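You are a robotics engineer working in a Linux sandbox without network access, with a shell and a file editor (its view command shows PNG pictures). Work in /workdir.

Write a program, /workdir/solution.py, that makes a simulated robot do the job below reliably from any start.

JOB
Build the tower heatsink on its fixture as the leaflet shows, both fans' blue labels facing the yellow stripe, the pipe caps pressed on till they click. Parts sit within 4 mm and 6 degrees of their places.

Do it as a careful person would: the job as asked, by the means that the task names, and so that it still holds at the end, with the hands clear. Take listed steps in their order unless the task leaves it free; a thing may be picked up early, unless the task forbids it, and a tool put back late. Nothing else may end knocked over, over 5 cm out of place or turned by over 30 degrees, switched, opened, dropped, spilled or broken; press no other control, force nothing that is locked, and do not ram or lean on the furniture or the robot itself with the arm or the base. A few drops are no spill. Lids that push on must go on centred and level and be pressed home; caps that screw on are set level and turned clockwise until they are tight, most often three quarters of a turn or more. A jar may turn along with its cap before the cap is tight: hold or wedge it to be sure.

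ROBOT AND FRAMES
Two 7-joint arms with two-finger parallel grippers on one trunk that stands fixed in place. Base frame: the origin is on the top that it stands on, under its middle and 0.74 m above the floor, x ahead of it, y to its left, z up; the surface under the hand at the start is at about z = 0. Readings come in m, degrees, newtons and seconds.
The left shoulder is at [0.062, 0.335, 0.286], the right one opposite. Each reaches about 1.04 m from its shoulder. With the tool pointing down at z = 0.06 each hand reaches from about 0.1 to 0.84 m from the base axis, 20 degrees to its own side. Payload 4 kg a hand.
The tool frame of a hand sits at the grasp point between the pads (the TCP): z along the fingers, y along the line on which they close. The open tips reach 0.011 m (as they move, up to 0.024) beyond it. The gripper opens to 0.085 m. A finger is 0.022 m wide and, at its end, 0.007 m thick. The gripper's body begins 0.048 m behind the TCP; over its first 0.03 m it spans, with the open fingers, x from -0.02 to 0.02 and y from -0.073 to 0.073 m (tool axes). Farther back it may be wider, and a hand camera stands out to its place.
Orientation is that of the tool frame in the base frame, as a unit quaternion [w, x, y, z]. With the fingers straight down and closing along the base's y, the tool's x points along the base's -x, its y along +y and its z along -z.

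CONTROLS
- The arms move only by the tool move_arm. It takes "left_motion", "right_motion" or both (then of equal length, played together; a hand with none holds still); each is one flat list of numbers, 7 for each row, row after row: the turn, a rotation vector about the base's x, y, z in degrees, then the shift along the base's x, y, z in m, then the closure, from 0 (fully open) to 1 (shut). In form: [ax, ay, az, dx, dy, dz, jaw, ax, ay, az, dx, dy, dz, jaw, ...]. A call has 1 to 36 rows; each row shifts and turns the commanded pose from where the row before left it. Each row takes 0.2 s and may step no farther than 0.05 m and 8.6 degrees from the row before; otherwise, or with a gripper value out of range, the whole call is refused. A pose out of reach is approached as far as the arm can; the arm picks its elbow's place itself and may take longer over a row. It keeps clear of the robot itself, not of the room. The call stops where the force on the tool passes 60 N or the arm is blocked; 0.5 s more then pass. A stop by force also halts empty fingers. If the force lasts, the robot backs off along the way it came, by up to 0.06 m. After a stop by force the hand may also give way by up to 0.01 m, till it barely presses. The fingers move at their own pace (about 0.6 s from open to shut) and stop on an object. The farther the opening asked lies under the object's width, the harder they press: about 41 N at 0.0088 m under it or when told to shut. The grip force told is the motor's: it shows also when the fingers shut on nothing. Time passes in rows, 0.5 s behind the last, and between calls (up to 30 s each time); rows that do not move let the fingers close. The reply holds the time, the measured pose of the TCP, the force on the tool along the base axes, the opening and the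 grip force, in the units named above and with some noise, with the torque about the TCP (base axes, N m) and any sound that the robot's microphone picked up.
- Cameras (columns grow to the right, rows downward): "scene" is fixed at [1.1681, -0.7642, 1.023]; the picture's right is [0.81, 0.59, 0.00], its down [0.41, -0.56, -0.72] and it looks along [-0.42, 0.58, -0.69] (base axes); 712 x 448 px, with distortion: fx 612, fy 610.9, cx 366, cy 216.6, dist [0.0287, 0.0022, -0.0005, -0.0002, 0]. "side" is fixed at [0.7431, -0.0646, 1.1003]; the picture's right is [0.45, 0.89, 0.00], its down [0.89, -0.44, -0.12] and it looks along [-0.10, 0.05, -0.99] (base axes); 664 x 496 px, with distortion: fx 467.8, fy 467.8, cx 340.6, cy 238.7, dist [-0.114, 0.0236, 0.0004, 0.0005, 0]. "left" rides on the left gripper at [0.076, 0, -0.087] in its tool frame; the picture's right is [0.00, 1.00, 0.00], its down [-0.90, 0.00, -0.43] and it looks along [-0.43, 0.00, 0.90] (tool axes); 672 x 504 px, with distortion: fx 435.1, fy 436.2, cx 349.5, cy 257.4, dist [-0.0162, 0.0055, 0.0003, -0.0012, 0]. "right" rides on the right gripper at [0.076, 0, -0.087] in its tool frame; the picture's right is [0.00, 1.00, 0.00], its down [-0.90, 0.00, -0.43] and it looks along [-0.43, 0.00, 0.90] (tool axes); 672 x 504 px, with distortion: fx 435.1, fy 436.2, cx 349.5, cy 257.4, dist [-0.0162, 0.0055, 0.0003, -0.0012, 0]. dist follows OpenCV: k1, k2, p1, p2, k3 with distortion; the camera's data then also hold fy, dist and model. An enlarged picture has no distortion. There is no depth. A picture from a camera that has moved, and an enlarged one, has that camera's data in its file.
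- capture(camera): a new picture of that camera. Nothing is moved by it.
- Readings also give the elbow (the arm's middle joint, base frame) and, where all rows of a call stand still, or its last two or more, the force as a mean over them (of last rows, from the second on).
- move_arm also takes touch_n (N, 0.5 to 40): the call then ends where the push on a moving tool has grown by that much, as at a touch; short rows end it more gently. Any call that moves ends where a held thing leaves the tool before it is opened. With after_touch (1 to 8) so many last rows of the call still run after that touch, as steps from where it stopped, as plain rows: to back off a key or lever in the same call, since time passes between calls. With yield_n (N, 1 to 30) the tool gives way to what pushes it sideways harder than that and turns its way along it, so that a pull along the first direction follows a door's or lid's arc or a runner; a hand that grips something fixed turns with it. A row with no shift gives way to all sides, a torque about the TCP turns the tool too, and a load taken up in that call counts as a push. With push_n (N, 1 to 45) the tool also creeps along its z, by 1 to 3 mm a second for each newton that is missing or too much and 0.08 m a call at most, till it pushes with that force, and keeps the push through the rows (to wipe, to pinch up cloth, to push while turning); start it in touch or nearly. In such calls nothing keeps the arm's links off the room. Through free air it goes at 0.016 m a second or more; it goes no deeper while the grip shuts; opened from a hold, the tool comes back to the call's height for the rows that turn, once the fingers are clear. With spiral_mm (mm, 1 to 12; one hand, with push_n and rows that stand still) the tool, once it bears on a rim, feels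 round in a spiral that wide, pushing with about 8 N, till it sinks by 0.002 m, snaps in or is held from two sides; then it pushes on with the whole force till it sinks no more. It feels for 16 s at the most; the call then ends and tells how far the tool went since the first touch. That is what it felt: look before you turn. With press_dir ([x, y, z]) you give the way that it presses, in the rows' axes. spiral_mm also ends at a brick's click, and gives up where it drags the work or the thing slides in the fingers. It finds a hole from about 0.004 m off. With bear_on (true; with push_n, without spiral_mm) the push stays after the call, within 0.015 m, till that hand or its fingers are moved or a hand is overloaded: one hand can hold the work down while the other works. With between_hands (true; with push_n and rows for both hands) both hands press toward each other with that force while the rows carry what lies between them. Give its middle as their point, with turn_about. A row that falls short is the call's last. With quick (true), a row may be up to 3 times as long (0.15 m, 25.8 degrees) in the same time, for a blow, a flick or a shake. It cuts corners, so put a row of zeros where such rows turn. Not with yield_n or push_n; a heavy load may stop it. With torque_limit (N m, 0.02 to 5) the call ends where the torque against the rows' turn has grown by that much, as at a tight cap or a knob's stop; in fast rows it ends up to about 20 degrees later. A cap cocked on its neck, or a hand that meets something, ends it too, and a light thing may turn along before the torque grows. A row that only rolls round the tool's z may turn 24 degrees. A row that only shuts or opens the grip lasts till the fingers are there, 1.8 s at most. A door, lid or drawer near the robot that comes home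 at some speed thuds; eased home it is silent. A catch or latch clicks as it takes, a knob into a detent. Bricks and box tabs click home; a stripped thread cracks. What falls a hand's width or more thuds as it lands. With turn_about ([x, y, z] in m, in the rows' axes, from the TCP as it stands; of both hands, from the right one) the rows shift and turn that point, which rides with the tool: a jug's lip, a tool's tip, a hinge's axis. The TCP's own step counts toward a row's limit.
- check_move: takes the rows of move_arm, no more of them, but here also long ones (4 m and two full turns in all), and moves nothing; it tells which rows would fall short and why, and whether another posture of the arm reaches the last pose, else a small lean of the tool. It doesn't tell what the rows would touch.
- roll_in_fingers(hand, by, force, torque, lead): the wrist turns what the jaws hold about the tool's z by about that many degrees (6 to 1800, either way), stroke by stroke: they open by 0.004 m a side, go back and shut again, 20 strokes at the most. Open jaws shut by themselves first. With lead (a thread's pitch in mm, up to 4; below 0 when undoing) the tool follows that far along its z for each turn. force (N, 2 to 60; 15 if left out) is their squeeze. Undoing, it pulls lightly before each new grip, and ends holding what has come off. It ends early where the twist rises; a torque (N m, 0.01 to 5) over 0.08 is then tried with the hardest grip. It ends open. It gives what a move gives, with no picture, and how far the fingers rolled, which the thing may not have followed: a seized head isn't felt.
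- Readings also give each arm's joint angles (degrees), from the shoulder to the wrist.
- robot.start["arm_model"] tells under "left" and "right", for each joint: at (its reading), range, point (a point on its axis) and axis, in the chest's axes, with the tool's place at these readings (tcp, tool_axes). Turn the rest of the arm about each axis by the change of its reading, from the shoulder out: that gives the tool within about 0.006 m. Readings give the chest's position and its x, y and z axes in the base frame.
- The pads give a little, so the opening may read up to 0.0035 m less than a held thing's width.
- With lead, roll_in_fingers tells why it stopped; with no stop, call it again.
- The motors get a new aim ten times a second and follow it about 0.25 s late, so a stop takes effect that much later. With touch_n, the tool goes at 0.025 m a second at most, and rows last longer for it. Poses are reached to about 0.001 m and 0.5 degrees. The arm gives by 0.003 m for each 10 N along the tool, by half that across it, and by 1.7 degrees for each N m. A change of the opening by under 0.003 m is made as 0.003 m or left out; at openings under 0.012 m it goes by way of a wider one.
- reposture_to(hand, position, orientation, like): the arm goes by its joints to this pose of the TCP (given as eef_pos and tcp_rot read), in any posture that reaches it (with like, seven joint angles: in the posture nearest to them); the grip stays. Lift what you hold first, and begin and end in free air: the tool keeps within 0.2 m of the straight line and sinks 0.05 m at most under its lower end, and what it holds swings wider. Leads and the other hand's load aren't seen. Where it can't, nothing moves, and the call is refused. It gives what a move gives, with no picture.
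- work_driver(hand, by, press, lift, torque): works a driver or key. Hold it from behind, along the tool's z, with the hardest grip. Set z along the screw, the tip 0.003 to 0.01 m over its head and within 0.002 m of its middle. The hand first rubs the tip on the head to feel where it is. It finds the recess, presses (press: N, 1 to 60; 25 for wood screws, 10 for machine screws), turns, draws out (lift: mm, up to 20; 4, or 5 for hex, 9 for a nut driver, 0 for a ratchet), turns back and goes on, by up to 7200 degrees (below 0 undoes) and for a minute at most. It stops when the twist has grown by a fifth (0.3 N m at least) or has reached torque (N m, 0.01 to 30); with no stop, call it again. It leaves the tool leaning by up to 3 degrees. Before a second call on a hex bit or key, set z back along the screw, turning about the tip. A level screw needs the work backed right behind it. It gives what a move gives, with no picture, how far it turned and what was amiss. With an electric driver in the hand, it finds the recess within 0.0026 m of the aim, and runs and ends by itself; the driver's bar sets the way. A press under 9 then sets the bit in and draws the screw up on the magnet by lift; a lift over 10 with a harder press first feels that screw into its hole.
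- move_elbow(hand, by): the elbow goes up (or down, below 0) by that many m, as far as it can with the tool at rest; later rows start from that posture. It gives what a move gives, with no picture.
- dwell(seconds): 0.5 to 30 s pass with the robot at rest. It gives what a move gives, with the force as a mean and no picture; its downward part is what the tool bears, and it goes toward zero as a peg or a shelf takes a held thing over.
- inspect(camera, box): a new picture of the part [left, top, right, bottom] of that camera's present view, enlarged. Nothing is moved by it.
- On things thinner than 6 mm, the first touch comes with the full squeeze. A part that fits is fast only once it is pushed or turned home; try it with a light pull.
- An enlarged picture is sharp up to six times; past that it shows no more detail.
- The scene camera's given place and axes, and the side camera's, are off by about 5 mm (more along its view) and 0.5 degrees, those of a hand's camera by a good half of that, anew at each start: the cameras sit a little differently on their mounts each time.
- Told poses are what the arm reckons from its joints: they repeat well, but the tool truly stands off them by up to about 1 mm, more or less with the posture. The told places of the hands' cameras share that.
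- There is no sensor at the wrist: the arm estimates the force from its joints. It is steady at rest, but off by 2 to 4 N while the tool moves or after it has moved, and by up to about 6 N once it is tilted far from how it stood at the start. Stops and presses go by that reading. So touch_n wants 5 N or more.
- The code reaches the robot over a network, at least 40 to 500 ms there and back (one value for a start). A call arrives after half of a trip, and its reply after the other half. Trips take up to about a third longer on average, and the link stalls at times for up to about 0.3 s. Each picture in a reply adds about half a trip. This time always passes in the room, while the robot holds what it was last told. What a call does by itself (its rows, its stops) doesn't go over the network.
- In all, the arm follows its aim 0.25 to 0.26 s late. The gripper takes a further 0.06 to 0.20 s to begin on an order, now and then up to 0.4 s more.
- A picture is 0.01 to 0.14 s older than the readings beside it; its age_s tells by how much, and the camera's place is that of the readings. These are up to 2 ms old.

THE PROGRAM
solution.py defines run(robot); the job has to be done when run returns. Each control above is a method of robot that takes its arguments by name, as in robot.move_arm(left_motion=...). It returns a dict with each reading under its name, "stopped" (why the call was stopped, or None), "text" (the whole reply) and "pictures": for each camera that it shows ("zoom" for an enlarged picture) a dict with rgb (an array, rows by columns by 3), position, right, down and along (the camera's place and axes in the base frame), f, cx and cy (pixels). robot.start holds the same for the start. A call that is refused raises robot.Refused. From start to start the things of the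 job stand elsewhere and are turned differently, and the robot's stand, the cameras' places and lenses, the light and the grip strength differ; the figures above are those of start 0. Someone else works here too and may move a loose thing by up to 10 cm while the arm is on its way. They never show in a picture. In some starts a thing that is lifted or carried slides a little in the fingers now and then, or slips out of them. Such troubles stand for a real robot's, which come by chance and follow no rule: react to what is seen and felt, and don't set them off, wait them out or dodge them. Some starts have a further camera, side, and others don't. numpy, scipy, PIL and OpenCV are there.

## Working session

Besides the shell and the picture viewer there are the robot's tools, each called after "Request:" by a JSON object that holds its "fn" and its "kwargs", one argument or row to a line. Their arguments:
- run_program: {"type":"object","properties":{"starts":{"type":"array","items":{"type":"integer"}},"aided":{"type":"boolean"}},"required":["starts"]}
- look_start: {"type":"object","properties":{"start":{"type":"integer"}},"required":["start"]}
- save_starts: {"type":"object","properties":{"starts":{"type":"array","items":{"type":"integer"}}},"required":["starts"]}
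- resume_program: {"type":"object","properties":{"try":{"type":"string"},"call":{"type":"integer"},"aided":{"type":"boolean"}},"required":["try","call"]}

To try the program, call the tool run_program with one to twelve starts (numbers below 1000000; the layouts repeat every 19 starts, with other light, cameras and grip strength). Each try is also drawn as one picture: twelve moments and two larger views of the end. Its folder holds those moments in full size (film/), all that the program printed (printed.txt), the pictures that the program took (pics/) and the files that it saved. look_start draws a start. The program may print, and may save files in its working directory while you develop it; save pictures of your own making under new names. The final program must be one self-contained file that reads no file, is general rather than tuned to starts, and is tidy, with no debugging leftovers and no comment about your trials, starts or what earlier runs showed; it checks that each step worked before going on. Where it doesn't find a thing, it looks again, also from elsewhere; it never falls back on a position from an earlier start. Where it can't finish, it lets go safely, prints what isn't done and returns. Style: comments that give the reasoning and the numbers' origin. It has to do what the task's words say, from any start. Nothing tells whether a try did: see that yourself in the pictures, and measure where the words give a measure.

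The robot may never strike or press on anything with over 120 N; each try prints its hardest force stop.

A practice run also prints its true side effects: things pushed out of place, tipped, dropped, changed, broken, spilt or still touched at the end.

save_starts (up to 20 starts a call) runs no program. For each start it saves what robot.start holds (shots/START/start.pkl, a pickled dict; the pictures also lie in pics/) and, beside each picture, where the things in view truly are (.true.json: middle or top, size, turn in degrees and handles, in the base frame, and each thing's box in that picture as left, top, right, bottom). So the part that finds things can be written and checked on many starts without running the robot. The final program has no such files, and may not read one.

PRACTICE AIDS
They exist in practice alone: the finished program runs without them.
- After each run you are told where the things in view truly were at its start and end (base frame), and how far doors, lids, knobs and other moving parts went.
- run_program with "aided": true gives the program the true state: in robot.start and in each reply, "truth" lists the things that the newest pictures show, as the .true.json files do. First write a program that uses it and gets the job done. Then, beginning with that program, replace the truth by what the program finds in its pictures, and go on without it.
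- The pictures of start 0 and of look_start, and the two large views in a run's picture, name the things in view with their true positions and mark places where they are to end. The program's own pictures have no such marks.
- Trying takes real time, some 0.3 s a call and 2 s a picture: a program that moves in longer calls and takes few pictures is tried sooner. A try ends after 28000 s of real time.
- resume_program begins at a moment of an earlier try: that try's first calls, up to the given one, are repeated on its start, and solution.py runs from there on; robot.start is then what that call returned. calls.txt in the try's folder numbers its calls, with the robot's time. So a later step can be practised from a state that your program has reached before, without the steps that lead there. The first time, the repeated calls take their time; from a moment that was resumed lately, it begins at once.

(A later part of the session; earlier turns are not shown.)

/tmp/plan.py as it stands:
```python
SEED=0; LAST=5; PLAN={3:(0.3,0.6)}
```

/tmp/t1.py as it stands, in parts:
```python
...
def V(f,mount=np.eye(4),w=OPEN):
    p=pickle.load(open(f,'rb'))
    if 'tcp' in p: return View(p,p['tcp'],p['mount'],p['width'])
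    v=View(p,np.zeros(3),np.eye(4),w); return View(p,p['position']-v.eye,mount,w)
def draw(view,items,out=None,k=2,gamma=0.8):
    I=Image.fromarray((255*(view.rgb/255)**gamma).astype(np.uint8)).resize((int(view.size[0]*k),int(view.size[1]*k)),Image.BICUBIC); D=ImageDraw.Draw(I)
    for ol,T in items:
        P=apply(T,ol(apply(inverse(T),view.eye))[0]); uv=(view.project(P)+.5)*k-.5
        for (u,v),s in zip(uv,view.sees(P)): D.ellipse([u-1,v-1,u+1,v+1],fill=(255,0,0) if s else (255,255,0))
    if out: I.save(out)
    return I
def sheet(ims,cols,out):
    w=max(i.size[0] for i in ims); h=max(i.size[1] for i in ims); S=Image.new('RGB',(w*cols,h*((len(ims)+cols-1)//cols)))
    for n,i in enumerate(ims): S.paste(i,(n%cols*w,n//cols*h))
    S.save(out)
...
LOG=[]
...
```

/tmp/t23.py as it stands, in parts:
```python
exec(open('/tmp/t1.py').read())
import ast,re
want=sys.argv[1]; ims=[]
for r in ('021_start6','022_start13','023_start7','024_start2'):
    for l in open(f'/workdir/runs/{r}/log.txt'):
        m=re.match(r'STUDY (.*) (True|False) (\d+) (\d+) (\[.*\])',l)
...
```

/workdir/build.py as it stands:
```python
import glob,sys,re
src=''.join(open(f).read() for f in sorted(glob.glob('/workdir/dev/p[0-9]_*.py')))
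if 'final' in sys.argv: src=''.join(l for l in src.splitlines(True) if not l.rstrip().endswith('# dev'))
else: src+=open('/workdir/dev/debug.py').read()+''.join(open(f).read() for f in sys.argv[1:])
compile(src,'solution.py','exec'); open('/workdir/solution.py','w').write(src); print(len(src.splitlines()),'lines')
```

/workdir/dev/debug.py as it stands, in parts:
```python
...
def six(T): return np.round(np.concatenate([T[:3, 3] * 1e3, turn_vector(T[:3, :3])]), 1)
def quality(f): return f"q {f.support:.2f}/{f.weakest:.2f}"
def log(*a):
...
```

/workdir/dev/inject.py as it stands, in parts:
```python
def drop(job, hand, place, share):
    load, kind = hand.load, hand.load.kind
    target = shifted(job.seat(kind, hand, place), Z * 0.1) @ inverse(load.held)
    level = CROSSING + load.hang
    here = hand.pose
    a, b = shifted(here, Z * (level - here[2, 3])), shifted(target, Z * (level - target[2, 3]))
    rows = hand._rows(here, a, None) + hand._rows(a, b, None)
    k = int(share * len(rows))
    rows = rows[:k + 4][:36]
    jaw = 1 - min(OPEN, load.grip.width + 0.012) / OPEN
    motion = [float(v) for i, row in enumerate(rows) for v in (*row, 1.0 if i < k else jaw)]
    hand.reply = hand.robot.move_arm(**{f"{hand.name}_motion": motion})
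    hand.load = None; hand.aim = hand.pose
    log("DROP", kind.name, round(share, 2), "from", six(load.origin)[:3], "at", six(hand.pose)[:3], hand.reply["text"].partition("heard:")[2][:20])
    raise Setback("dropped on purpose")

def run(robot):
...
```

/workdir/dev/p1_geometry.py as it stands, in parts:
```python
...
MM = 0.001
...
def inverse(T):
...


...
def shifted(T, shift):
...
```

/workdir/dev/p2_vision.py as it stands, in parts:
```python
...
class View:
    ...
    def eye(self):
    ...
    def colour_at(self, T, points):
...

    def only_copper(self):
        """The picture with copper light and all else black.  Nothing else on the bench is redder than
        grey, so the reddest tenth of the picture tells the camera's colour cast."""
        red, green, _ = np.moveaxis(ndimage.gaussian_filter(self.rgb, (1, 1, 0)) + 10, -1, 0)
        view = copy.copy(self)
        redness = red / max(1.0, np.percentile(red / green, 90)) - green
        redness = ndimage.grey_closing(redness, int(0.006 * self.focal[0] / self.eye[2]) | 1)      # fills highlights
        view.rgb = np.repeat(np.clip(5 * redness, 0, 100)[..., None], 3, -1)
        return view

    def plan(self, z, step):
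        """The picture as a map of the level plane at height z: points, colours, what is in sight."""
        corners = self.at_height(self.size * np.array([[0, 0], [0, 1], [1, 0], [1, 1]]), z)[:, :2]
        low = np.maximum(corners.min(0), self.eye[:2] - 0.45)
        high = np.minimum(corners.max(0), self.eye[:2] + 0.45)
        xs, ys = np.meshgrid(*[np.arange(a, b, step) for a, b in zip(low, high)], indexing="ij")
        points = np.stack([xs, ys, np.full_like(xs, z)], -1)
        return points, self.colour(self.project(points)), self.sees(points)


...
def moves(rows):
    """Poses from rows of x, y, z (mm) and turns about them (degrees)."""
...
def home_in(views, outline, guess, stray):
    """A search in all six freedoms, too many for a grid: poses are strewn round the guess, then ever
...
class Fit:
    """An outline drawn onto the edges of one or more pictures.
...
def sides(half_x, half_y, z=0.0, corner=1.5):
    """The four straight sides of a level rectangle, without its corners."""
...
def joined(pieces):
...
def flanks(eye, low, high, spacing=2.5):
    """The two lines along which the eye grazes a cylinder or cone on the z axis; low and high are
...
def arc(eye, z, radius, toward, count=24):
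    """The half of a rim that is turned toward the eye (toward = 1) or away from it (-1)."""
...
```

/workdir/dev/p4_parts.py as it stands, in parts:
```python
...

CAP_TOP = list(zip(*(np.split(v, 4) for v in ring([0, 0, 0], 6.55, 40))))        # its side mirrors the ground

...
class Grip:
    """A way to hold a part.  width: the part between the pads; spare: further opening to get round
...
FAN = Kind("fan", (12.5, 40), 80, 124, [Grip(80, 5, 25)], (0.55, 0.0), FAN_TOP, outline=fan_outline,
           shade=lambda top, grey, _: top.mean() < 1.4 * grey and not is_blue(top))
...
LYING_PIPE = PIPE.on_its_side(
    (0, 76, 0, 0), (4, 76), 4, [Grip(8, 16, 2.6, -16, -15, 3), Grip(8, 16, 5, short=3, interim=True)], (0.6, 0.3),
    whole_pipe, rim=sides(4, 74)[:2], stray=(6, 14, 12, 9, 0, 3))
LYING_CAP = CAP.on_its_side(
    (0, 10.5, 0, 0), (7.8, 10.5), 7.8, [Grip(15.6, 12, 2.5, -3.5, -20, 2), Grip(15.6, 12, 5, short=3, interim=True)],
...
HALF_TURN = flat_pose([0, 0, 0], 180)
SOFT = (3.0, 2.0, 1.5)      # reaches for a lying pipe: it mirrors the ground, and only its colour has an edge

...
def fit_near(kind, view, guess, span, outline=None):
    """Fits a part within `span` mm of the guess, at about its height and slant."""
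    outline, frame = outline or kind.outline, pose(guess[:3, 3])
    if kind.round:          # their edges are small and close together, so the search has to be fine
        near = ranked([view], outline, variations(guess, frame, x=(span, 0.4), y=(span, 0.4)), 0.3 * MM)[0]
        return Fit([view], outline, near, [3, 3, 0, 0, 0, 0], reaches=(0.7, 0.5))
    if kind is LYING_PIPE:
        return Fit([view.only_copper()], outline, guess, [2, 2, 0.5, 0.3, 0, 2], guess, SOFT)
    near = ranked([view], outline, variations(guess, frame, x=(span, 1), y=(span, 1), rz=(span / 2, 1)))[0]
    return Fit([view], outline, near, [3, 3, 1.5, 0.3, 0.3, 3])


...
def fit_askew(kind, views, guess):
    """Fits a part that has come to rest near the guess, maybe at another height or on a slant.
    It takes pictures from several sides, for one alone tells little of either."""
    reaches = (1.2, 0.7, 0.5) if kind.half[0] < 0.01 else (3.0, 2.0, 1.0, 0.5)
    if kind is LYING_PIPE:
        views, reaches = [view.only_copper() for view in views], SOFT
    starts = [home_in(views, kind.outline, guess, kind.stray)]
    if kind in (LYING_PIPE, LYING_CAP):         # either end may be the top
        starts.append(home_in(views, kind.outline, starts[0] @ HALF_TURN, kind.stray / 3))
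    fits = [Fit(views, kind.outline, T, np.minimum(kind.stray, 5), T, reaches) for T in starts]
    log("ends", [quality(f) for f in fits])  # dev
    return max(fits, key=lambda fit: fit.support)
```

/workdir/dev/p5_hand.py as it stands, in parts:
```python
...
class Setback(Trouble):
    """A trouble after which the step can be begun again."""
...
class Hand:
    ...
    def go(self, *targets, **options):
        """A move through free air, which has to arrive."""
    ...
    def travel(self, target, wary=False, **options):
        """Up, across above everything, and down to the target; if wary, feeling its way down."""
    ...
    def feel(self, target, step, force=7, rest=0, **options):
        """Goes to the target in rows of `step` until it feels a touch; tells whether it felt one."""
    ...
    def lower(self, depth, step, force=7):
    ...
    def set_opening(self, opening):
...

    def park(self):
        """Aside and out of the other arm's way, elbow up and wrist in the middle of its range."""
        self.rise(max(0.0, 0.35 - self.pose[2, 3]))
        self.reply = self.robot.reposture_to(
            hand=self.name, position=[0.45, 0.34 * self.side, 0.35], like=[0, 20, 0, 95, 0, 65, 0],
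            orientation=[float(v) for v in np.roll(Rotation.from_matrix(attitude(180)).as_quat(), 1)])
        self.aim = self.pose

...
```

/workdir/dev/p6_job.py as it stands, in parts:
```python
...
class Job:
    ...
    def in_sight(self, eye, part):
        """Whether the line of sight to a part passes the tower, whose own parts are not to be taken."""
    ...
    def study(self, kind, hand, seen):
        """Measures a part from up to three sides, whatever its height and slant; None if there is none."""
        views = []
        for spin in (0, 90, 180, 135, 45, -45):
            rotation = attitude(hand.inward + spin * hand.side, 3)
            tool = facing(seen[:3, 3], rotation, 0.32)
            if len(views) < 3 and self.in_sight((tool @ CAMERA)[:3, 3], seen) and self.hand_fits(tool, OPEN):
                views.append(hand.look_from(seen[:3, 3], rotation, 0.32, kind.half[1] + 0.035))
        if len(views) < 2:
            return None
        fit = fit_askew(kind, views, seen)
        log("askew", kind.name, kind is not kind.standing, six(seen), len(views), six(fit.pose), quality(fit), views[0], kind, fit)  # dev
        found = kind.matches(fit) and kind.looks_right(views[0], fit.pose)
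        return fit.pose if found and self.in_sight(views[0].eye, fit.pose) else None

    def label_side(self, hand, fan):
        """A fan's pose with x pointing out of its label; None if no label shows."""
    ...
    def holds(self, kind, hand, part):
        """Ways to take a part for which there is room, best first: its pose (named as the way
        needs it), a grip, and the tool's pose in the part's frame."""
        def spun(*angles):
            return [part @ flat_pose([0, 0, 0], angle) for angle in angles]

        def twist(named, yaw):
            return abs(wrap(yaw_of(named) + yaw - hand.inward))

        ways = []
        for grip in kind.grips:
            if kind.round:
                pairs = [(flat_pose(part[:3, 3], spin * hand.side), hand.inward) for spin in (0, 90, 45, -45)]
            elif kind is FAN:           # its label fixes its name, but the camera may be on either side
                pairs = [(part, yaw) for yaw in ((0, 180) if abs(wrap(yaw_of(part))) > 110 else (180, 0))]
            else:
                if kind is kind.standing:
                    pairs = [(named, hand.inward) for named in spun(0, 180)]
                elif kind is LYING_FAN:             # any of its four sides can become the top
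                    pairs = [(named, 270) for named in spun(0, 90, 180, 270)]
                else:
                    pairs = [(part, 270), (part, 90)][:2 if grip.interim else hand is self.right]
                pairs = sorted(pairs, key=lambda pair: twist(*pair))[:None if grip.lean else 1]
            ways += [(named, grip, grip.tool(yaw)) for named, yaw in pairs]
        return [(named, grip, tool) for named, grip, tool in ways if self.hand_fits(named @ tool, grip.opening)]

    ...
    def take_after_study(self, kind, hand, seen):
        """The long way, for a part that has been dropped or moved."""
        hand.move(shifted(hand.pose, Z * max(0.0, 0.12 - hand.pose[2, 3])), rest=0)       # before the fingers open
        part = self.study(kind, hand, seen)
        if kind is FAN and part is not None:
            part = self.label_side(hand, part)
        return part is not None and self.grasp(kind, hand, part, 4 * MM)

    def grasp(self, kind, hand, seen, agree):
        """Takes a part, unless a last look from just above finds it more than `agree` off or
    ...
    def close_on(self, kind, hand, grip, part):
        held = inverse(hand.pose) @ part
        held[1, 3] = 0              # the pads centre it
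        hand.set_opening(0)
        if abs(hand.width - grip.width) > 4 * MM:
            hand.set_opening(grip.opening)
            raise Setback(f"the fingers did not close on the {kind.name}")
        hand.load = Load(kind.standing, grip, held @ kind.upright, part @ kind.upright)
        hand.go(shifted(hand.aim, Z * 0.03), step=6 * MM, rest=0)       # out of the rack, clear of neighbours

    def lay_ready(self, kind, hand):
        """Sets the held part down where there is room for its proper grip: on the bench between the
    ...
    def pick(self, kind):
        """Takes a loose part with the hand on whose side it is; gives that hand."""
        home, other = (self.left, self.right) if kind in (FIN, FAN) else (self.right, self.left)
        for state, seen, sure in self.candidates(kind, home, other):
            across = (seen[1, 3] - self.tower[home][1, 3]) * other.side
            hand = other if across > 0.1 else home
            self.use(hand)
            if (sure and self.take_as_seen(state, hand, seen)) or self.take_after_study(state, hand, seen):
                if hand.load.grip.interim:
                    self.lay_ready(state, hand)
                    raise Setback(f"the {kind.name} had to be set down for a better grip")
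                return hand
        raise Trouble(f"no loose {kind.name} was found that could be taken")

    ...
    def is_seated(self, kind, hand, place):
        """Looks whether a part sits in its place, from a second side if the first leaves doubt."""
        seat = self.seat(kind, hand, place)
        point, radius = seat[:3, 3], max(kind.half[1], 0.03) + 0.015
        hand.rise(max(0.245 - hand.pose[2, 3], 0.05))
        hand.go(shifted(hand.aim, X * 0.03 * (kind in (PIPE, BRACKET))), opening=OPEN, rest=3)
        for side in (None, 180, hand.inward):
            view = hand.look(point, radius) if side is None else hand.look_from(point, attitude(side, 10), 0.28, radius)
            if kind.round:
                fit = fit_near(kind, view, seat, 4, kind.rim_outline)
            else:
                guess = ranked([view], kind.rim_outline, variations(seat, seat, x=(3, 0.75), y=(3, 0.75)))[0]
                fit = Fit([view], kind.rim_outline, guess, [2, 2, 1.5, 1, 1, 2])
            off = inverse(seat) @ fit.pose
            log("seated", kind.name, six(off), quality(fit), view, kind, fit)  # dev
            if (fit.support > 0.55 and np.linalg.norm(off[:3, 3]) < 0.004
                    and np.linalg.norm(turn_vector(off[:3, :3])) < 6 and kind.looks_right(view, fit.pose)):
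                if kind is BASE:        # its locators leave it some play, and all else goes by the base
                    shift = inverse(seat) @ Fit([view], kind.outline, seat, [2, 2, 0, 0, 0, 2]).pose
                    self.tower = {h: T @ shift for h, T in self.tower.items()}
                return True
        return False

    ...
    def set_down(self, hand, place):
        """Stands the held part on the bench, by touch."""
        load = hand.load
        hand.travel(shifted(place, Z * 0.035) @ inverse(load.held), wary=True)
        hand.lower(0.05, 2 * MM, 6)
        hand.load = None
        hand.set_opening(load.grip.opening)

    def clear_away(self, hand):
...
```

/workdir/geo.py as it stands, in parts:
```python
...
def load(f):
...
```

Request:
{"fn": "run_program", "kwargs": {
  "starts": [2,7,5],
  "aided": true
}}

```text
start 2: the program ran to its end; ended at 481 s after 189 calls; force stops 0; side effects: none; picture: runs/025_start2/film.png
truly, at the start (base frame, m): base block middle [0.585, -0.245, 0.018], turned 90.0 degrees; spring bracket middle [0.51, -0.245, 0.021], turned 90.0 degrees; fan cradle middle [0.395, -0.24, 0.021], turned 90.0 degrees; tower fan middle [0.57, 0.3, 0.046], turned 90.0 degrees; tower fan middle [0.485, 0.3, 0.046], turned 90.0 degrees; fin pack middle [0.581, 0.14, 0.013], turned 90.0 degrees; fin pack middle [0.507, 0.14, 0.013], turned 90.0 degrees; fin pack middle [0.433, 0.14, 0.013], turned 90.0 degrees; fin pack middle [0.359, 0.14, 0.013], turned 90.0 degrees; fin pack middle [0.385, 0.3, 0.013], turned 90.0 degrees; top cover middle [0.41, -0.4, 0.015], turned 90.0 degrees; short heat pipe middle [0.52, -0.46, 0.082], turned 90.0 degrees; short heat pipe middle [0.52, -0.42, 0.082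], turned 90.0 degrees; short heat pipe middle [0.52, -0.38, 0.082], turned 90.0 degrees; short heat pipe middle [0.52, -0.34, 0.082], turned 90.0 degrees; pipe cap middle [0.585, -0.46, 0.017], turned 90.0 degrees
truly, at the end (base frame, m): base block middle [0.5, -0.05, 0.03], turned 90.0 degrees; spring bracket middle [0.51, -0.245, 0.021], turned 90.0 degrees; fan cradle middle [0.395, -0.24, 0.021], turned 90.0 degrees; tower fan middle [0.57, 0.3, 0.046], turned 90.0 degrees; tower fan middle [0.485, 0.3, 0.046], turned 90.0 degrees; fin pack middle [0.581, 0.14, 0.013], turned 90.0 degrees; fin pack middle [0.507, 0.14, 0.013], turned 90.0 degrees; fin pack middle [0.433, 0.14, 0.013], turned 90.0 degrees; fin pack middle [0.359, 0.14, 0.013], turned 90.0 degrees; fin pack middle [0.385, 0.3, 0.013], turned 90.0 degrees; top cover middle [0.41, -0.4, 0.015], turned 90.0 degrees; short heat pipe middle [0.5, -0.083, 0.098], turned 90.0 degrees; short heat pipe middle [0.5, -0.061, 0.098], turned 11.0 degrees; short heat pipe middle [0.5, -0.017, 0.098], turned 90.0 degrees; short heat pipe middle [0.5, -0.039, 0.098], turned 90.0 degrees; pipe cap middle [0.585, -0.46, 0.017], turned 90.0 degrees
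Setback: dropped on purpose

start 7: the program ran to its end; ended at 483 s after 194 calls; force stops 0; side effects: none; picture: runs/025_start7/film.png
truly, at the start (base frame, m): base block middle [0.635, -0.195, 0.018], turned 90.0 degrees; spring bracket middle [0.56, -0.195, 0.021], turned 90.0 degrees; fan cradle middle [0.445, -0.19, 0.021], turned 90.0 degrees; tower fan middle [0.62, 0.362, 0.046], turned 89.0 degrees; tower fan middle [0.535, 0.363, 0.046], turned 89.0 degrees; fin pack middle [0.629, 0.202, 0.013], turned 89.0 degrees; fin pack middle [0.555, 0.203, 0.013], turned 89.0 degrees; fin pack middle [0.481, 0.204, 0.013], turned 89.0 degrees; fin pack middle [0.407, 0.205, 0.013], turned 89.0 degrees; fin pack middle [0.435, 0.365, 0.013], turned 89.0 degrees; top cover middle [0.46, -0.35, 0.015], turned 90.0 degrees; short heat pipe middle [0.57, -0.41, 0.082], turned 90.0 degrees; short heat pipe middle [0.57, -0.37, 0.082], turned 90.0 degrees; short heat pipe middle [0.57, -0.33, 0.082], turned 90.0 degrees; short heat pipe middle [0.57, -0.29, 0.082], turned 90.0 degrees; pipe cap middle [0.635, -0.41, 0.017], turned 90.0 degrees
truly, at the end (base frame, m): base block middle [0.55, 0.0, 0.03], turned 90.0 degrees; spring bracket middle [0.562, -0.194, 0.021], turned 89.0 degrees; fan cradle middle [0.445, -0.19, 0.021], turned 90.0 degrees; tower fan middle [0.62, 0.362, 0.046], turned 89.0 degrees; tower fan middle [0.535, 0.363, 0.046], turned 89.0 degrees; fin pack middle [0.629, 0.202, 0.013], turned 89.0 degrees; fin pack middle [0.555, 0.203, 0.013], turned 89.0 degrees; fin pack middle [0.481, 0.204, 0.013], turned 89.0 degrees; fin pack middle [0.407, 0.205, 0.013], turned 89.0 degrees; fin pack middle [0.435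, 0.365, 0.013], turned 89.0 degrees; top cover middle [0.46, -0.35, 0.015], turned 90.0 degrees; short heat pipe middle [0.55, 0.033, 0.098], turned 90.0 degrees; short heat pipe middle [0.55, -0.011, 0.098], turned 90.0 degrees; short heat pipe middle [0.55, -0.033, 0.098], turned 99.0 degrees; short heat pipe middle [0.55, 0.011, 0.098], turned 90.0 degrees; pipe cap middle [0.635, -0.41, 0.017], turned 90.0 degrees
Setback: dropped on purpose

start 5: the program ran to its end; ended at 782 s after 288 calls; force stops 0; side effects: none; picture: runs/025_start5/film.png
truly, at the start (base frame, m): base block middle [0.585, -0.245, 0.018], turned 90.0 degrees; spring bracket middle [0.51, -0.245, 0.021], turned 90.0 degrees; fan cradle middle [0.395, -0.24, 0.021], turned 90.0 degrees; tower fan middle [0.571, 0.314, 0.046], turned 90.0 degrees; tower fan middle [0.486, 0.314, 0.046], turned 90.0 degrees; fin pack middle [0.583, 0.154, 0.013], turned 90.0 degrees; fin pack middle [0.509, 0.154, 0.013], turned 90.0 degrees; fin pack middle [0.435, 0.154, 0.013], turned 90.0 degrees; fin pack middle [0.361, 0.154, 0.013], turned 90.0 degrees; fin pack middle [0.386, 0.314, 0.013], turned 90.0 degrees; top cover middle [0.41, -0.4, 0.015], turned 90.0 degrees; short heat pipe middle [0.52, -0.46, 0.082], turned 90.0 degrees; short heat pipe middle [0.52, -0.42, 0.082], turned 90.0 degrees; short heat pipe middle [0.52, -0.38, 0.082], turned 90.0 degrees; short heat pipe middle [0.52, -0.34, 0.082], turned 90.0 degrees; pipe cap middle [0.585, -0.46, 0.017], turned 90.0 degrees
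truly, at the end (base frame, m): base block middle [0.5, -0.05, 0.03], turned 90.0 degrees; spring bracket middle [0.51, -0.245, 0.021], turned 90.0 degrees; fan cradle middle [0.395, -0.24, 0.021], turned 90.0 degrees; tower fan middle [0.571, 0.314, 0.046], turned 90.0 degrees; tower fan middle [0.486, 0.314, 0.046], turned 90.0 degrees; fin pack middle [0.583, 0.154, 0.013], turned 90.0 degrees; fin pack middle [0.509, 0.154, 0.013], turned 90.0 degrees; fin pack middle [0.435, 0.154, 0.013], turned 90.0 degrees; fin pack middle [0.361, 0.154, 0.013], turned 90.0 degrees; fin pack middle [0.386, 0.314, 0.013], turned 90.0 degrees; top cover middle [0.41, -0.4, 0.015], turned 90.0 degrees; short heat pipe middle [0.5, -0.061, 0.098], turned 90.0 degrees; short heat pipe middle [0.42, -0.158, 0.009], turned 38.0 degrees; short heat pipe middle [0.5, -0.017, 0.098], turned 90.0 degrees; short heat pipe middle [0.5, -0.039, 0.098], turned 97.0 degrees; pipe cap middle [0.585, -0.46, 0.017], turned 90.0 degrees
Setback: dropped on purpose
FAILED 4 no loose heat pipe was found that could be taken
```

```bash
cd /workdir; cat > /tmp/show.sh <<'E'
#!/bin/bash
# show.sh run [pattern-from]
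awk "/${2:-DROP}/{p=1} p" /workdir/runs/$1/log.txt | grep -v "^      mv\|^survey\|^ends\|^press" | sed 's/  */ /g; s/\[ /[/g' | cut -c1-170
E
chmod +x /tmp/show.sh; /tmp/show.sh 025_start2 | tail -12; echo; /tmp/show.sh 025_start7 | tail -12; echo; /tmp/show.sh 025_start5 | tail -42
```

```text
held heat pipe [0. 0.2 0.6 -0.1 2.4 0. ] q 0.98/1.00 #35
entry False 8.6 [0.9 1.5 0.1]
seat True 0.3 [0.3 0.5 1.3] [0. 0.1 0.3 0.2 0.1 0. ]
seated heat pipe [1.1 -0.8 0. 0. 0. 0. ] q 1.00/1.00 #36
---- heat pipe [0, -33, 0] 388.6
askew heat pipe False [499.9 -80.8 158. 0. 0. 0. ] 3 [499.7 -60.4 173.1 0. 0. 0. ] q 0.87/0.88 #40
close heat pipe [520.7 -459.6 158. 0. 0. 0. ] q 0.96/0.89 #41
close heat pipe [520.5 -459.2 158. 0. 0. 0. ] q 0.98/1.00 #42
held heat pipe [-0. 0.4 0.4 -0.1 -0.2 0. ] q 1.00/1.00 #43
entry False 8.1 [-0.1 0.4 0.5]
seat True -0.3 [-0.1 -0.3 1.9] [0.1 0.2 -0.3 -0.1 -0. -0. ]
seated heat pipe [0.4 0.2 0. 0. 0. 0. ] q 0.84/0.78 #44

close heat pipe [570.2 -369.5 158. 0. 0. 0. ] q 0.96/0.89 #38
held heat pipe [-0. 0.2 0.2 -0.3 -0.2 0. ] q 0.95/0.89 #39
entry False 8.0 [-0.8 -0.1 -0.3]
seat True -0.3 [-0.7 -0.2 1.1] [-0.4 0.4 -0.3 -0.2 -0.3 0.1]
seated heat pipe [0.3 0.5 0. 0. 0. 0. ] q 0.94/0.89 #40
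---- heat pipe [0, -33, 0] 384.7
askew heat pipe True [561.3 -194.9 10. 0. 0. 10.5] 3 [560. -194.5 20.1 -0.1 0. 10.4] q 0.96/1.00 #44
close heat pipe [560. -194.7 20.1 -0. 0. 10.5] q 0.99/0.97 #45
held heat pipe [0. -0. -0.1 0.2 0.4 0. ] q 0.97/0.94 #46
entry False 7.2 [0. -1.7 -0.1]
seat True -0.4 [1. -3.1 -0.1] [-0.3 -0.2 -0.4 0.2 -0.2 0.2]
seated heat pipe [0. 0.3 0. 0. 0. 0. ] q 0.98/1.00 #47

DROP heat pipe 0.58 from [519.6 -419.2 158. ] at [503.3 -142.6 336.2] thud
TROUBLE dropped on purpose [503.3 -142.6 336.2 126.7 127.6 0.2]
seated heat pipe [4. -0.8 0. 0. 0. 0. ] q 0.18/0.07 #30
seated heat pipe [1.8 -3.8 0. 0. 0. 0. ] q 0.09/0.06 #31
seated heat pipe [0.9 2.9 0. 0. 0. 0. ] q 0.54/0.35 #32
close heat pipe [519.6 -459.6 158. 0. 0. 0. ] q 0.98/1.00 #34
close heat pipe [519.5 -459.2 158. 0. 0. 0. ] q 0.98/1.00 #35
held heat pipe [-0. -0.3 0.5 -0. -0. 0. ] q 0.99/1.00 #36
entry False 7.4 [-0.9 -0.8 -0.6]
seat True -0.2 [1.2 -0.6 0.3] [0.2 0.9 -0.2 0.1 -0. 0.1]
seated heat pipe [0.3 0.9 0. 0. 0. 0. ] q 0.98/1.00 #37
---- heat pipe [0, -33, 0] 377.2
askew heat pipe False [498.6 -79.6 158. 0. 0. 0. ] 3 [499.4 -60.7 173.1 0. 0. 0. ] q 0.86/0.89 #41
askew heat pipe False [561.9 -94.9 158. 0. 0. 0. ] 3 [562.3 -84.6 135.7 0. 0. 0. ] q 0.25/0.19 #45
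askew heat pipe True [414. -137.7 10. 0. 0. 18. ] 3 [420. -158.6 7.4 -4.6 -0.8 18.9] q 0.55/0.24 #48
askew heat pipe True [563.7 -44.4 10. 0. 0. 0. ] 3 [563.4 -48. 17.3 -0.1 -3.6 -178.8] q 0.42/0.00 #52
askew heat pipe True [417.4 -146.2 10. 0. 0. 18. ] 3 [420.1 -158.5 8.1 -5. -0.8 19. ] q 0.52/0.24 #55
askew heat pipe False [556.8 -31.2 158. 0. 0. 0. ] 3 [560.8 -26. 148. 0. 0. 0. ] q 0.49/0.18 #58
askew heat pipe True [254.5 181.3 10. 0. 0. 0. ] 3 [252.9 126.2 4.1 0.2 -14.9 -176.9] q 0.32/0.00 #62
askew heat pipe False [563. -35.8 158. 0. 0. 0. ] 3 [563.2 -22.5 135.2 0. 0. 0. ] q 0.44/0.18 #68
askew heat pipe False [494. 2.7 158. 0. 0. 0. ] 3 [499.3 -17. 172.8 0. 0. 0. ] q 0.90/0.89 #72
askew heat pipe True [566.2 -80.1 10. 0. 0. 0. ] 3 [561.5 -50.6 17.5 -0.1 -0.7 -179.9] q 0.48/0.11 #75
askew heat pipe True [566.2 -4.1 10. 0. 0. 0. ] 3 [564.2 -48.9 18.4 0.2 0. 0.2] q 0.48/0.11 #78
FAILED no loose heat pipe was found that could be taken
```

```bash
cd /workdir; grep -h "^seated" runs/015_start*/log.txt runs/014_start*/log.txt| awk '{n=$2" "$3; if ($3 ~ /^\[/) n=$2; q=$(NF-1); split(q,a,"/"); print n":"a[1]}' | sort | awk -F: '{c[$1]++; if(c[$1]<=9) s[$1]=s[$1]" "$2} END{for(k in s) print k, c[k]":"s[k]}'; python3 - <<'E'
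exec(open('/tmp/t1.py').read())
vs=[V(f'/workdir/runs/025_start5/v{n:03d}.pkl') for n in (46,47,48)]
T=moves(np.array([[420,-158.6,7.4,-4.6,-0.8,18.9]]))[0]
ims=[draw(v,[(LYING_PIPE.outline,T)],k=0.8) for v in vs]
for v in vs:
    c=v.only_copper(); c.rgb*=2.5; ims.append(draw(c,[(LYING_PIPE.outline,T)],k=0.8))
sheet(ims,3,'/tmp/a.png')
E
```

```text
spring bracket 16: 0.30 0.37 0.39 0.42 0.48 0.49 0.50 0.51 0.54
heat pipe 80: 0.04 0.04 0.07 0.08 0.11 0.14 0.45 0.71 0.75
fan cradle 16: 0.76 0.77 0.79 0.80 0.80 0.81 0.81 0.81 0.81
fan 30: 0.34 0.34 0.37 0.38 0.39 0.40 0.40 0.44 0.45
fin pack 79: 0.73 0.74 0.74 0.75 0.75 0.76 0.76 0.76 0.77
base block 19: 0.97 0.98 0.98 0.98 0.99 0.99 0.99 1.00 1.00
pipe cap 24: 1.00 1.00 1.00 1.00 1.00 1.00 1.00 1.00 1.00
top cover 15: 0.81 0.84 0.84 0.85 0.85 0.85 0.86 0.86 0.88
```

View /tmp/a.png

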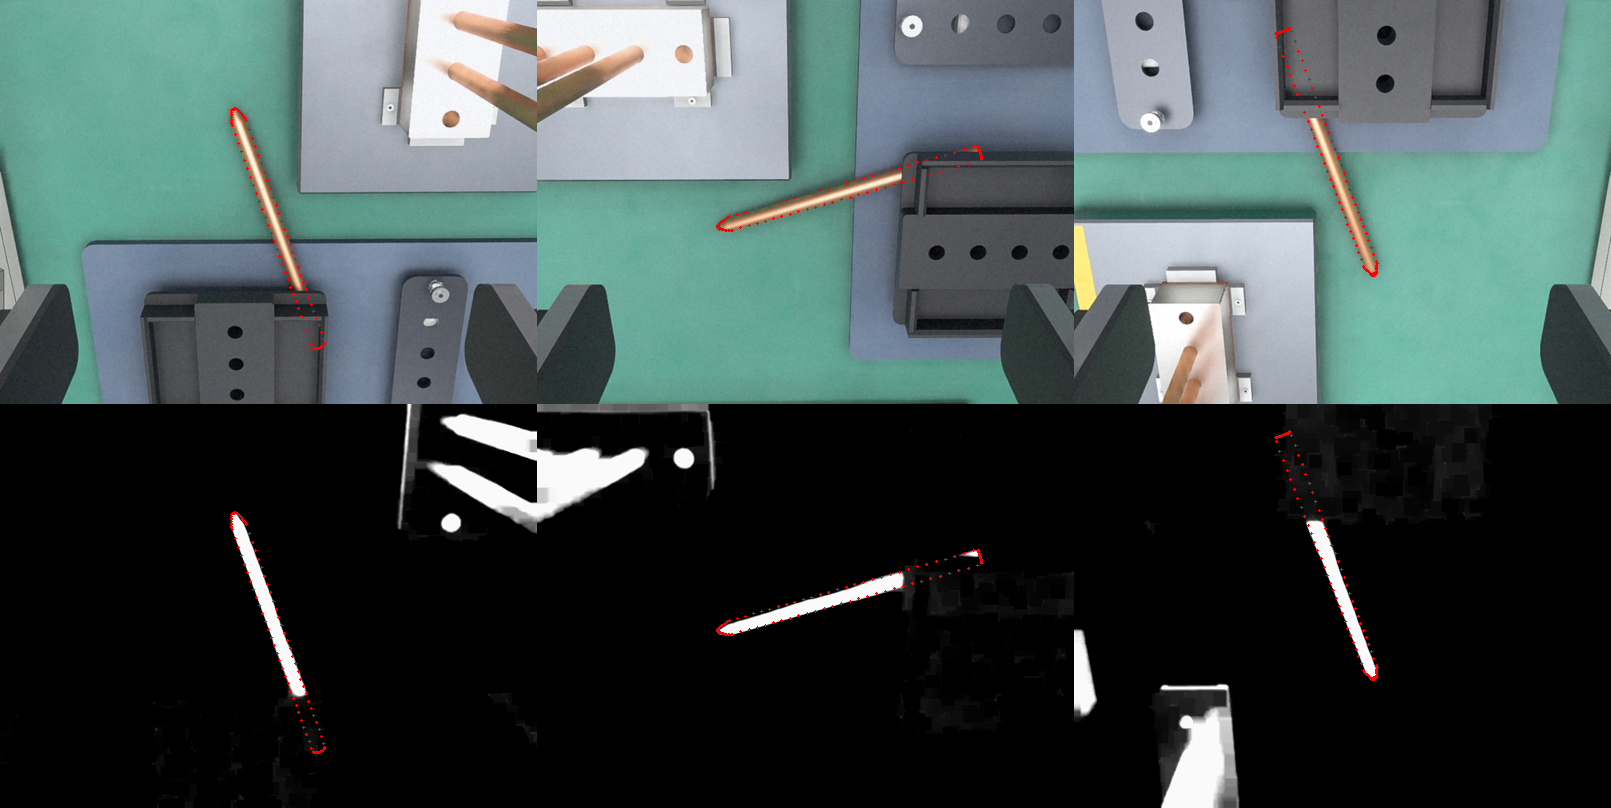

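```bash
cd /workdir; python3 - <<'E'
s=open('dev/p2_vision.py').read()
a=s.index("    def only_copper("); b=s.index("    def plan(")
s=s[:a]+'''    def only_copper(self):
        """The picture with copper light and all else black.  Nothing else on the bench is redder than
        grey, so the reddest of what is not plainly copper tells the camera's colour cast."""
        red, green, blue = np.moveaxis(ndimage.gaussian_filter(self.rgb, (1, 1, 0)) + 10, -1, 0)
        cast = max(1.0, np.percentile((red / green)[red < 1.28 * green], 90))
        redness = red / cast - green - 0.2 * np.maximum(green - blue, 0)        # the last term drops the yellow stripe
        redness = ndimage.grey_closing(redness, int(0.006 * self.focal[0] / self.eye[2]) | 1)      # fills highlights
        view = copy.copy(self)
        view.rgb = np.repeat(np.clip(6 * redness, 0, 100)[..., None], 3, -1)
        return view

'''+s[b:]
open('dev/p2_vision.py','w').write(s)
s=open('dev/p4_parts.py').read()
s=s.replace('''CAP_TOP = list''','''def pipe_side(eye):
    """A lying pipe, as far as it looks copper: its rim mirrors the ground."""
    tip = joined(flanks(eye, (-7, 3.5), (-0.5, 1.2), 0.8) + [arc(eye, 0, 1, 1, 12)])[:2]
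    return joined([tip, *flanks(eye, (-149, 3.5), (-8, 3.5), 5), arc(eye, -151.5, 3.4, 1, 40)])


CAP_TOP = list''')
s=s.replace('''    (0, 76, 0, 0), (4, 76), 4, [Grip(8, 16, 2.6, -16, -15, 3), Grip(8, 16, 5, short=3, interim=True)], (0.6, 0.3),
    whole_pipe, rim=sides(4, 74)[:2], stray=(6, 14, 12, 9, 0, 3))''','''    (0, 76, 0, 0), (4, 76), 4,
    [Grip(8, 16, 2.6, -16, -15, 3)] + [Grip(8, 16, 5, offset, short=3, interim=True) for offset in (0, 45)],
    (0.52, 0.35), pipe_side, rim=sides(3.5, 74)[:2], stray=(6, 18, 12, 9, 0, 3))''')
s=s.replace("return Fit([view.only_copper()], outline, guess, [2, 2, 0.5, 0.3, 0, 2], guess, SOFT)","return Fit([view.only_copper()], kind.rim_outline, guess, [2, 0, 0, 0, 0, 2], guess, SOFT)")
s=s.replace("SOFT = (3.0, 2.0, 1.5)      # reaches for a lying pipe: it mirrors the ground, and only its colour has an edge","SOFT = (3.0, 2.0, 1.7)      # reaches for the soft edges of a lying pipe's colour")
s=s.replace('''        starts.append(home_in(views, kind.outline, starts[0] @ HALF_TURN, kind.stray / 3))
''','''        starts.append(home_in(views, kind.outline, starts[0] @ HALF_TURN, kind.stray * [0.3, 0.7, 0.3, 0.3, 0, 0.3]))
''')
s+='''

def way_out(views, pipe):
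    """The shift that draws a lying pipe out from under the rim of the cradle or the cover."""
    axis = np.arange(-0.07, 0.071, 0.005)[:, None] * Y
    bare = np.median([view.only_copper().colour_at(pipe, axis)[:, 0] for view in views], 0) > 25
    hidden = 0.005 * (bare.argmax() - bare[::-1].argmax())
    return pipe[:3, 1] * (hidden + 0.02 * np.sign(hidden))
'''
open('dev/p4_parts.py','w').write(s)
s=open('dev/p6_job.py').read()
s=s.replace('''        """Measures a part from up to three sides, whatever its height and slant; None if there is none."""''','''        """Measures a part from up to three sides, whatever its height and slant.  Gives its pose,
        or None if there is none, and the pictures."""''')
s=s.replace('''        if len(views) < 2:
            return None
''','''        if len(views) < 2:
            return None, views
''')
s=s.replace("        return fit.pose if found and self.in_sight(views[0].eye, fit.pose) else None\n","        return fit.pose if found and self.in_sight(views[0].eye, fit.pose) else None, views\n")
s=s.replace('''        part = self.study(kind, hand, seen)
        if kind is FAN and part is not None:
            part = self.label_side(hand, part)
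        return part is not None and self.grasp(kind, hand, part, 4 * MM)
''','''        part, views = self.study(kind, hand, seen)
        if kind is FAN and part is not None:
            part = self.label_side(hand, part)
        if part is None or not self.grasp(kind, hand, part, 4 * MM):
            return False
        if kind is LYING_PIPE:
            log("way out", way_out(views, part) / MM)  # dev
            hand.feel(shifted(hand.aim, way_out(views, part) + Z * 0.002), 3 * MM)
        return True
''')
s=s.replace('''        hand.go(shifted(hand.aim, Z * 0.03), step=6 * MM, rest=0)       # out of the rack, clear of neighbours

''','''
''')
s=s.replace('''                if hand.load.grip.interim:
''','''                hand.go(shifted(hand.aim, Z * 0.03), step=6 * MM, rest=0)       # out of the rack, clear of neighbours
                if hand.load.grip.interim:
''')
s=s.replace("[:None if grip.lean else 1]","[:None if grip.offset else 1]")
s=s.replace("            if (fit.support > 0.55 and","            if (fit.support > (0.68 if kind.round else 0.55) and")
open('dev/p6_job.py','w').write(s)
E
cat >> /tmp/t23.py <<'E'
if want=='heat pipe':
  for r,ns,p in (('025_start5',(46,47,48),[414,-137.7,10,0,0,18]),('025_start5',(73,74,75),[566.2,-80.1,10,0,0,0]),('025_start7',(42,43,44),[561.3,-194.9,10,0,0,10.5]),('021_start6',(8,9,10),[456.4,-267.6,10,0,0,15]),('024_start2',(5,6,7),[526.7,-165.2,10,0,0,169.5])):
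    vs=[V(f'/workdir/runs/{r}/v{n:03d}.pkl') for n in ns]
    f=fit_askew(LYING_PIPE,vs,moves(np.array([p],float))[0]); print(r,six(f.pose),quality(f),LOG[-1][1],way_out(vs,f.pose)*1e3)
E
python3 /tmp/t23.py "heat pipe"
```

```text
021_start6 2 [ 551.6 -222.8   33.1    1.9   -0.4  -26. ] 0.89/0.93 ['0.68/0.65', '0.89/0.93'] 2.8s
021_start6 5 [ 509.7 -440.3   13.9   13.1   -0.1   -5.2] 0.29/0.10 ['0.29/0.12', '0.29/0.10'] 2.6s
021_start6 8 [ 452.2 -248.3   11.     1.9    0.3   14. ] 0.63/0.79 ['0.63/0.79', '0.53/0.65'] 2.7s
022_start13 2 [ 612.  -323.2    9.7    0.1   -0.1  -88.1] 0.81/0.93 ['0.54/0.41', '0.81/0.93'] 2.7s
022_start13 5 [ 533.2 -398.8   11.5   -0.    -1.3  179.4] 0.53/0.96 ['0.35/0.28', '0.53/0.96'] 2.6s
023_start7 2 [ 566.9 -174.3   25.5   -2.9    0.1   -4.5] 0.55/0.43 ['0.48/0.39', '0.55/0.43'] 2.7s
023_start7 5 [ 558.4 -173.9   31.6    0.3    0.2    2. ] 0.61/0.88 ['0.61/0.88', '0.52/0.61'] 2.7s
023_start7 8 [ 569.5 -328.3    0.    -0.    -4.5 -178.6] 0.27/0.17 ['0.17/0.05', '0.27/0.17'] 2.5s
024_start2 2 [ 514.7 -491.    17.8    7.6    0.1   -5.7] 0.28/0.07 ['0.26/0.07', '0.28/0.07'] 2.7s
024_start2 5 [ 527.2 -158.8   21.7    1.1   -0.2  -11.1] 0.67/0.83 ['0.51/0.59', '0.67/0.83'] 2.7s
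025_start5 [ 420.5 -159.4    9.6   -5.1   -0.8   19.2] 0.59/0.69 ['0.59/0.69', '0.44/0.52'] [-19.69  56.42  -5.33]
025_start5 [563.  -50.8  18.2   1.3   0.    0.3] 0.39/0.24 ['0.39/0.24', '0.35/0.24'] [  0.38 -69.98  -1.61]
025_start7 [ 559.5 -194.5   20.5   -0.1    0.    10.2] 0.75/1.00 ['0.75/1.00', '0.52/0.48'] [-0.  0. -0.]
021_start6 [ 452.2 -248.3   11.     1.9    0.3   14. ] 0.63/0.79 ['0.63/0.79', '0.53/0.65'] [ 13.34 -53.32  -1.88]
024_start2 [ 527.2 -158.8   21.7    1.1   -0.2  -11.1] 0.67/0.83 ['0.51/0.59', '0.67/0.83'] [ -6.75 -34.34  -0.69]
```

```bash
cd /workdir; sed -i 's/(-7, 3.5), (-0.5, 1.2), 0.8) + \[arc(eye, 0, 1, 1, 12)\]/(-7, 3.7), (-0.3, 1.4), 0.8) + [arc(eye, 0.2, 1, 1, 12)]/; s/(-149, 3.5), (-8, 3.5), 5), arc(eye, -151.5, 3.4, 1, 40)/(-149, 3.7), (-8, 3.7), 5), arc(eye, -152, 3.5, 1, 40)/; s/rim=sides(3.5, 74)/rim=sides(3.7, 74)/' dev/p4_parts.py; python3 /tmp/t23.py "heat pipe" | cut -c1-120
```

```text
021_start6 2 [ 551.7 -222.5   32.6    1.5   -0.3  -25.9] 0.96/0.96 ['0.69/0.65', '0.96/0.96'] 2.9s
021_start6 5 [ 509.2 -448.6  -10.9    5.6   -0.1   -5. ] 0.29/0.03 ['0.25/0.00', '0.29/0.03'] 2.8s
021_start6 8 [ 451.9 -247.5   11.2    1.7    0.2   14.2] 0.58/0.66 ['0.58/0.66', '0.54/0.65'] 2.8s
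022_start13 2 [ 611.6 -322.7    8.7    0.6   -0.5  -88.5] 0.82/0.90 ['0.51/0.41', '0.82/0.90'] 2.8s
022_start13 5 [ 533.  -400.5   10.6   -0.1   -2.   179.3] 0.52/0.96 ['0.37/0.43', '0.52/0.96'] 2.6s
023_start7 2 [ 566.9 -173.9   24.5   -3.5    0.3   -4.4] 0.58/0.48 ['0.49/0.41', '0.58/0.48'] 2.8s
023_start7 5 [ 558.4 -174.9   31.6   -0.1    0.1 -177.8] 0.53/0.65 ['0.44/0.35', '0.53/0.65'] 2.7s
023_start7 8 [ 564.5 -347.    35.8    0.2  -12.2 -176.1] 0.40/0.43 ['0.23/0.10', '0.40/0.43'] 2.5s
024_start2 2 [ 514.  -497.7   -2.7    0.1   -0.2   -5.4] 0.28/0.03 ['0.26/0.03', '0.28/0.03'] 2.7s
024_start2 5 [ 527.4 -158.4   21.5    1.1   -0.1  -11.1] 0.66/0.89 ['0.57/0.67', '0.66/0.89'] 2.8s
025_start5 [ 420.6 -160.     8.4   -4.    -0.6   19.1] 0.56/0.69 ['0.56/0.69', '0.44/0.44'] [-19.64  56.53  -4.25]
025_start5 [562.9 -50.6  12.3  -3.2  -0.    0.2] 0.44/0.34 ['0.44/0.34', '0.37/0.35'] [  0.23 -64.9    3.63]
025_start7 [ 559.8 -194.2   19.7    0.1    0.    10.5] 0.95/0.97 ['0.95/0.97', '0.62/0.55'] [-0.  0.  0.]
021_start6 [ 451.9 -247.5   11.2    1.7    0.2   14.2] 0.58/0.66 ['0.58/0.66', '0.54/0.65'] [ 14.76 -58.13  -1.79]
024_start2 [ 527.4 -158.4   21.5    1.1   -0.1  -11.1] 0.66/0.89 ['0.57/0.67', '0.66/0.89'] [ -6.72 -34.34  -0.65]
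```

```bash
cd /workdir; python3 - <<'E'
s=open('dev/p4_parts.py').read()
s=s.replace("(0.52, 0.35), pipe_side","(0.54, 0.5), pipe_side")
s=s.replace('''    """The shift that draws a lying pipe out from under the rim of the cradle or the cover."""''','''    """The shift that draws a lying pipe out from under the rim of the cradle or the cover, if it lies there."""''')
s=s.replace("    return pipe[:3, 1] * (hidden + 0.02 * np.sign(hidden))","    return pipe[:3, 1] * (hidden + 0.025 * np.sign(hidden)) * (abs(hidden) > 0.007)")
open('dev/p4_parts.py','w').write(s)
s=open('dev/p6_job.py').read()
s=s.replace('''        if kind is LYING_PIPE:
            log("way out", way_out(views, part) / MM)  # dev
            hand.feel(shifted(hand.aim, way_out(views, part) + Z * 0.002), 3 * MM)
''','''        if kind is LYING_PIPE and way_out(views, part).any():
            log("way out", way_out(views, part) / MM)  # dev
            hand.feel(shifted(hand.aim, way_out(views, part) + Z * 0.002), 3 * MM, 9)
            hand.let_go()
            raise Setback("the heat pipe had to be drawn out from under another part")
''')
s=s.replace('''                hand.load = None
                hand.set_opening(load.grip.opening)
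                return
''','''                return hand.let_go()
''')
s=s.replace('''        load = hand.load
        hand.travel(shifted(place, Z * 0.035) @ inverse(load.held), wary=True)
        hand.lower(0.05, 2 * MM, 6)
        hand.load = None
        hand.set_opening(load.grip.opening)
''','''        hand.travel(shifted(place, Z * 0.035) @ inverse(hand.load.held), wary=True)
        hand.lower(0.05, 2 * MM, 6)
        hand.let_go()
''')
s=s.replace('''                    hand.load = None
                    hand.set_opening(hand.width + 0.012)
''','''                    hand.let_go()
''')
open('dev/p6_job.py','w').write(s)
s=open('dev/p5_hand.py').read()
s=s.replace('''    def park(self):''','''    def let_go(self):
        opening, self.load = self.load.grip.opening, None
        self.set_opening(opening)

    def park(self):''')
open('dev/p5_hand.py','w').write(s)
E
echo 'SEED=0; LAST=19; PLAN={3:(0.3,0.6),5:(0.1,0.4),9:(0.1,0.5),13:(0.15,0.5),17:(0.15,0.45)}' > /tmp/plan.py; python3 build.py /tmp/plan.py dev/inject.py
```

```text
1472 lines
```

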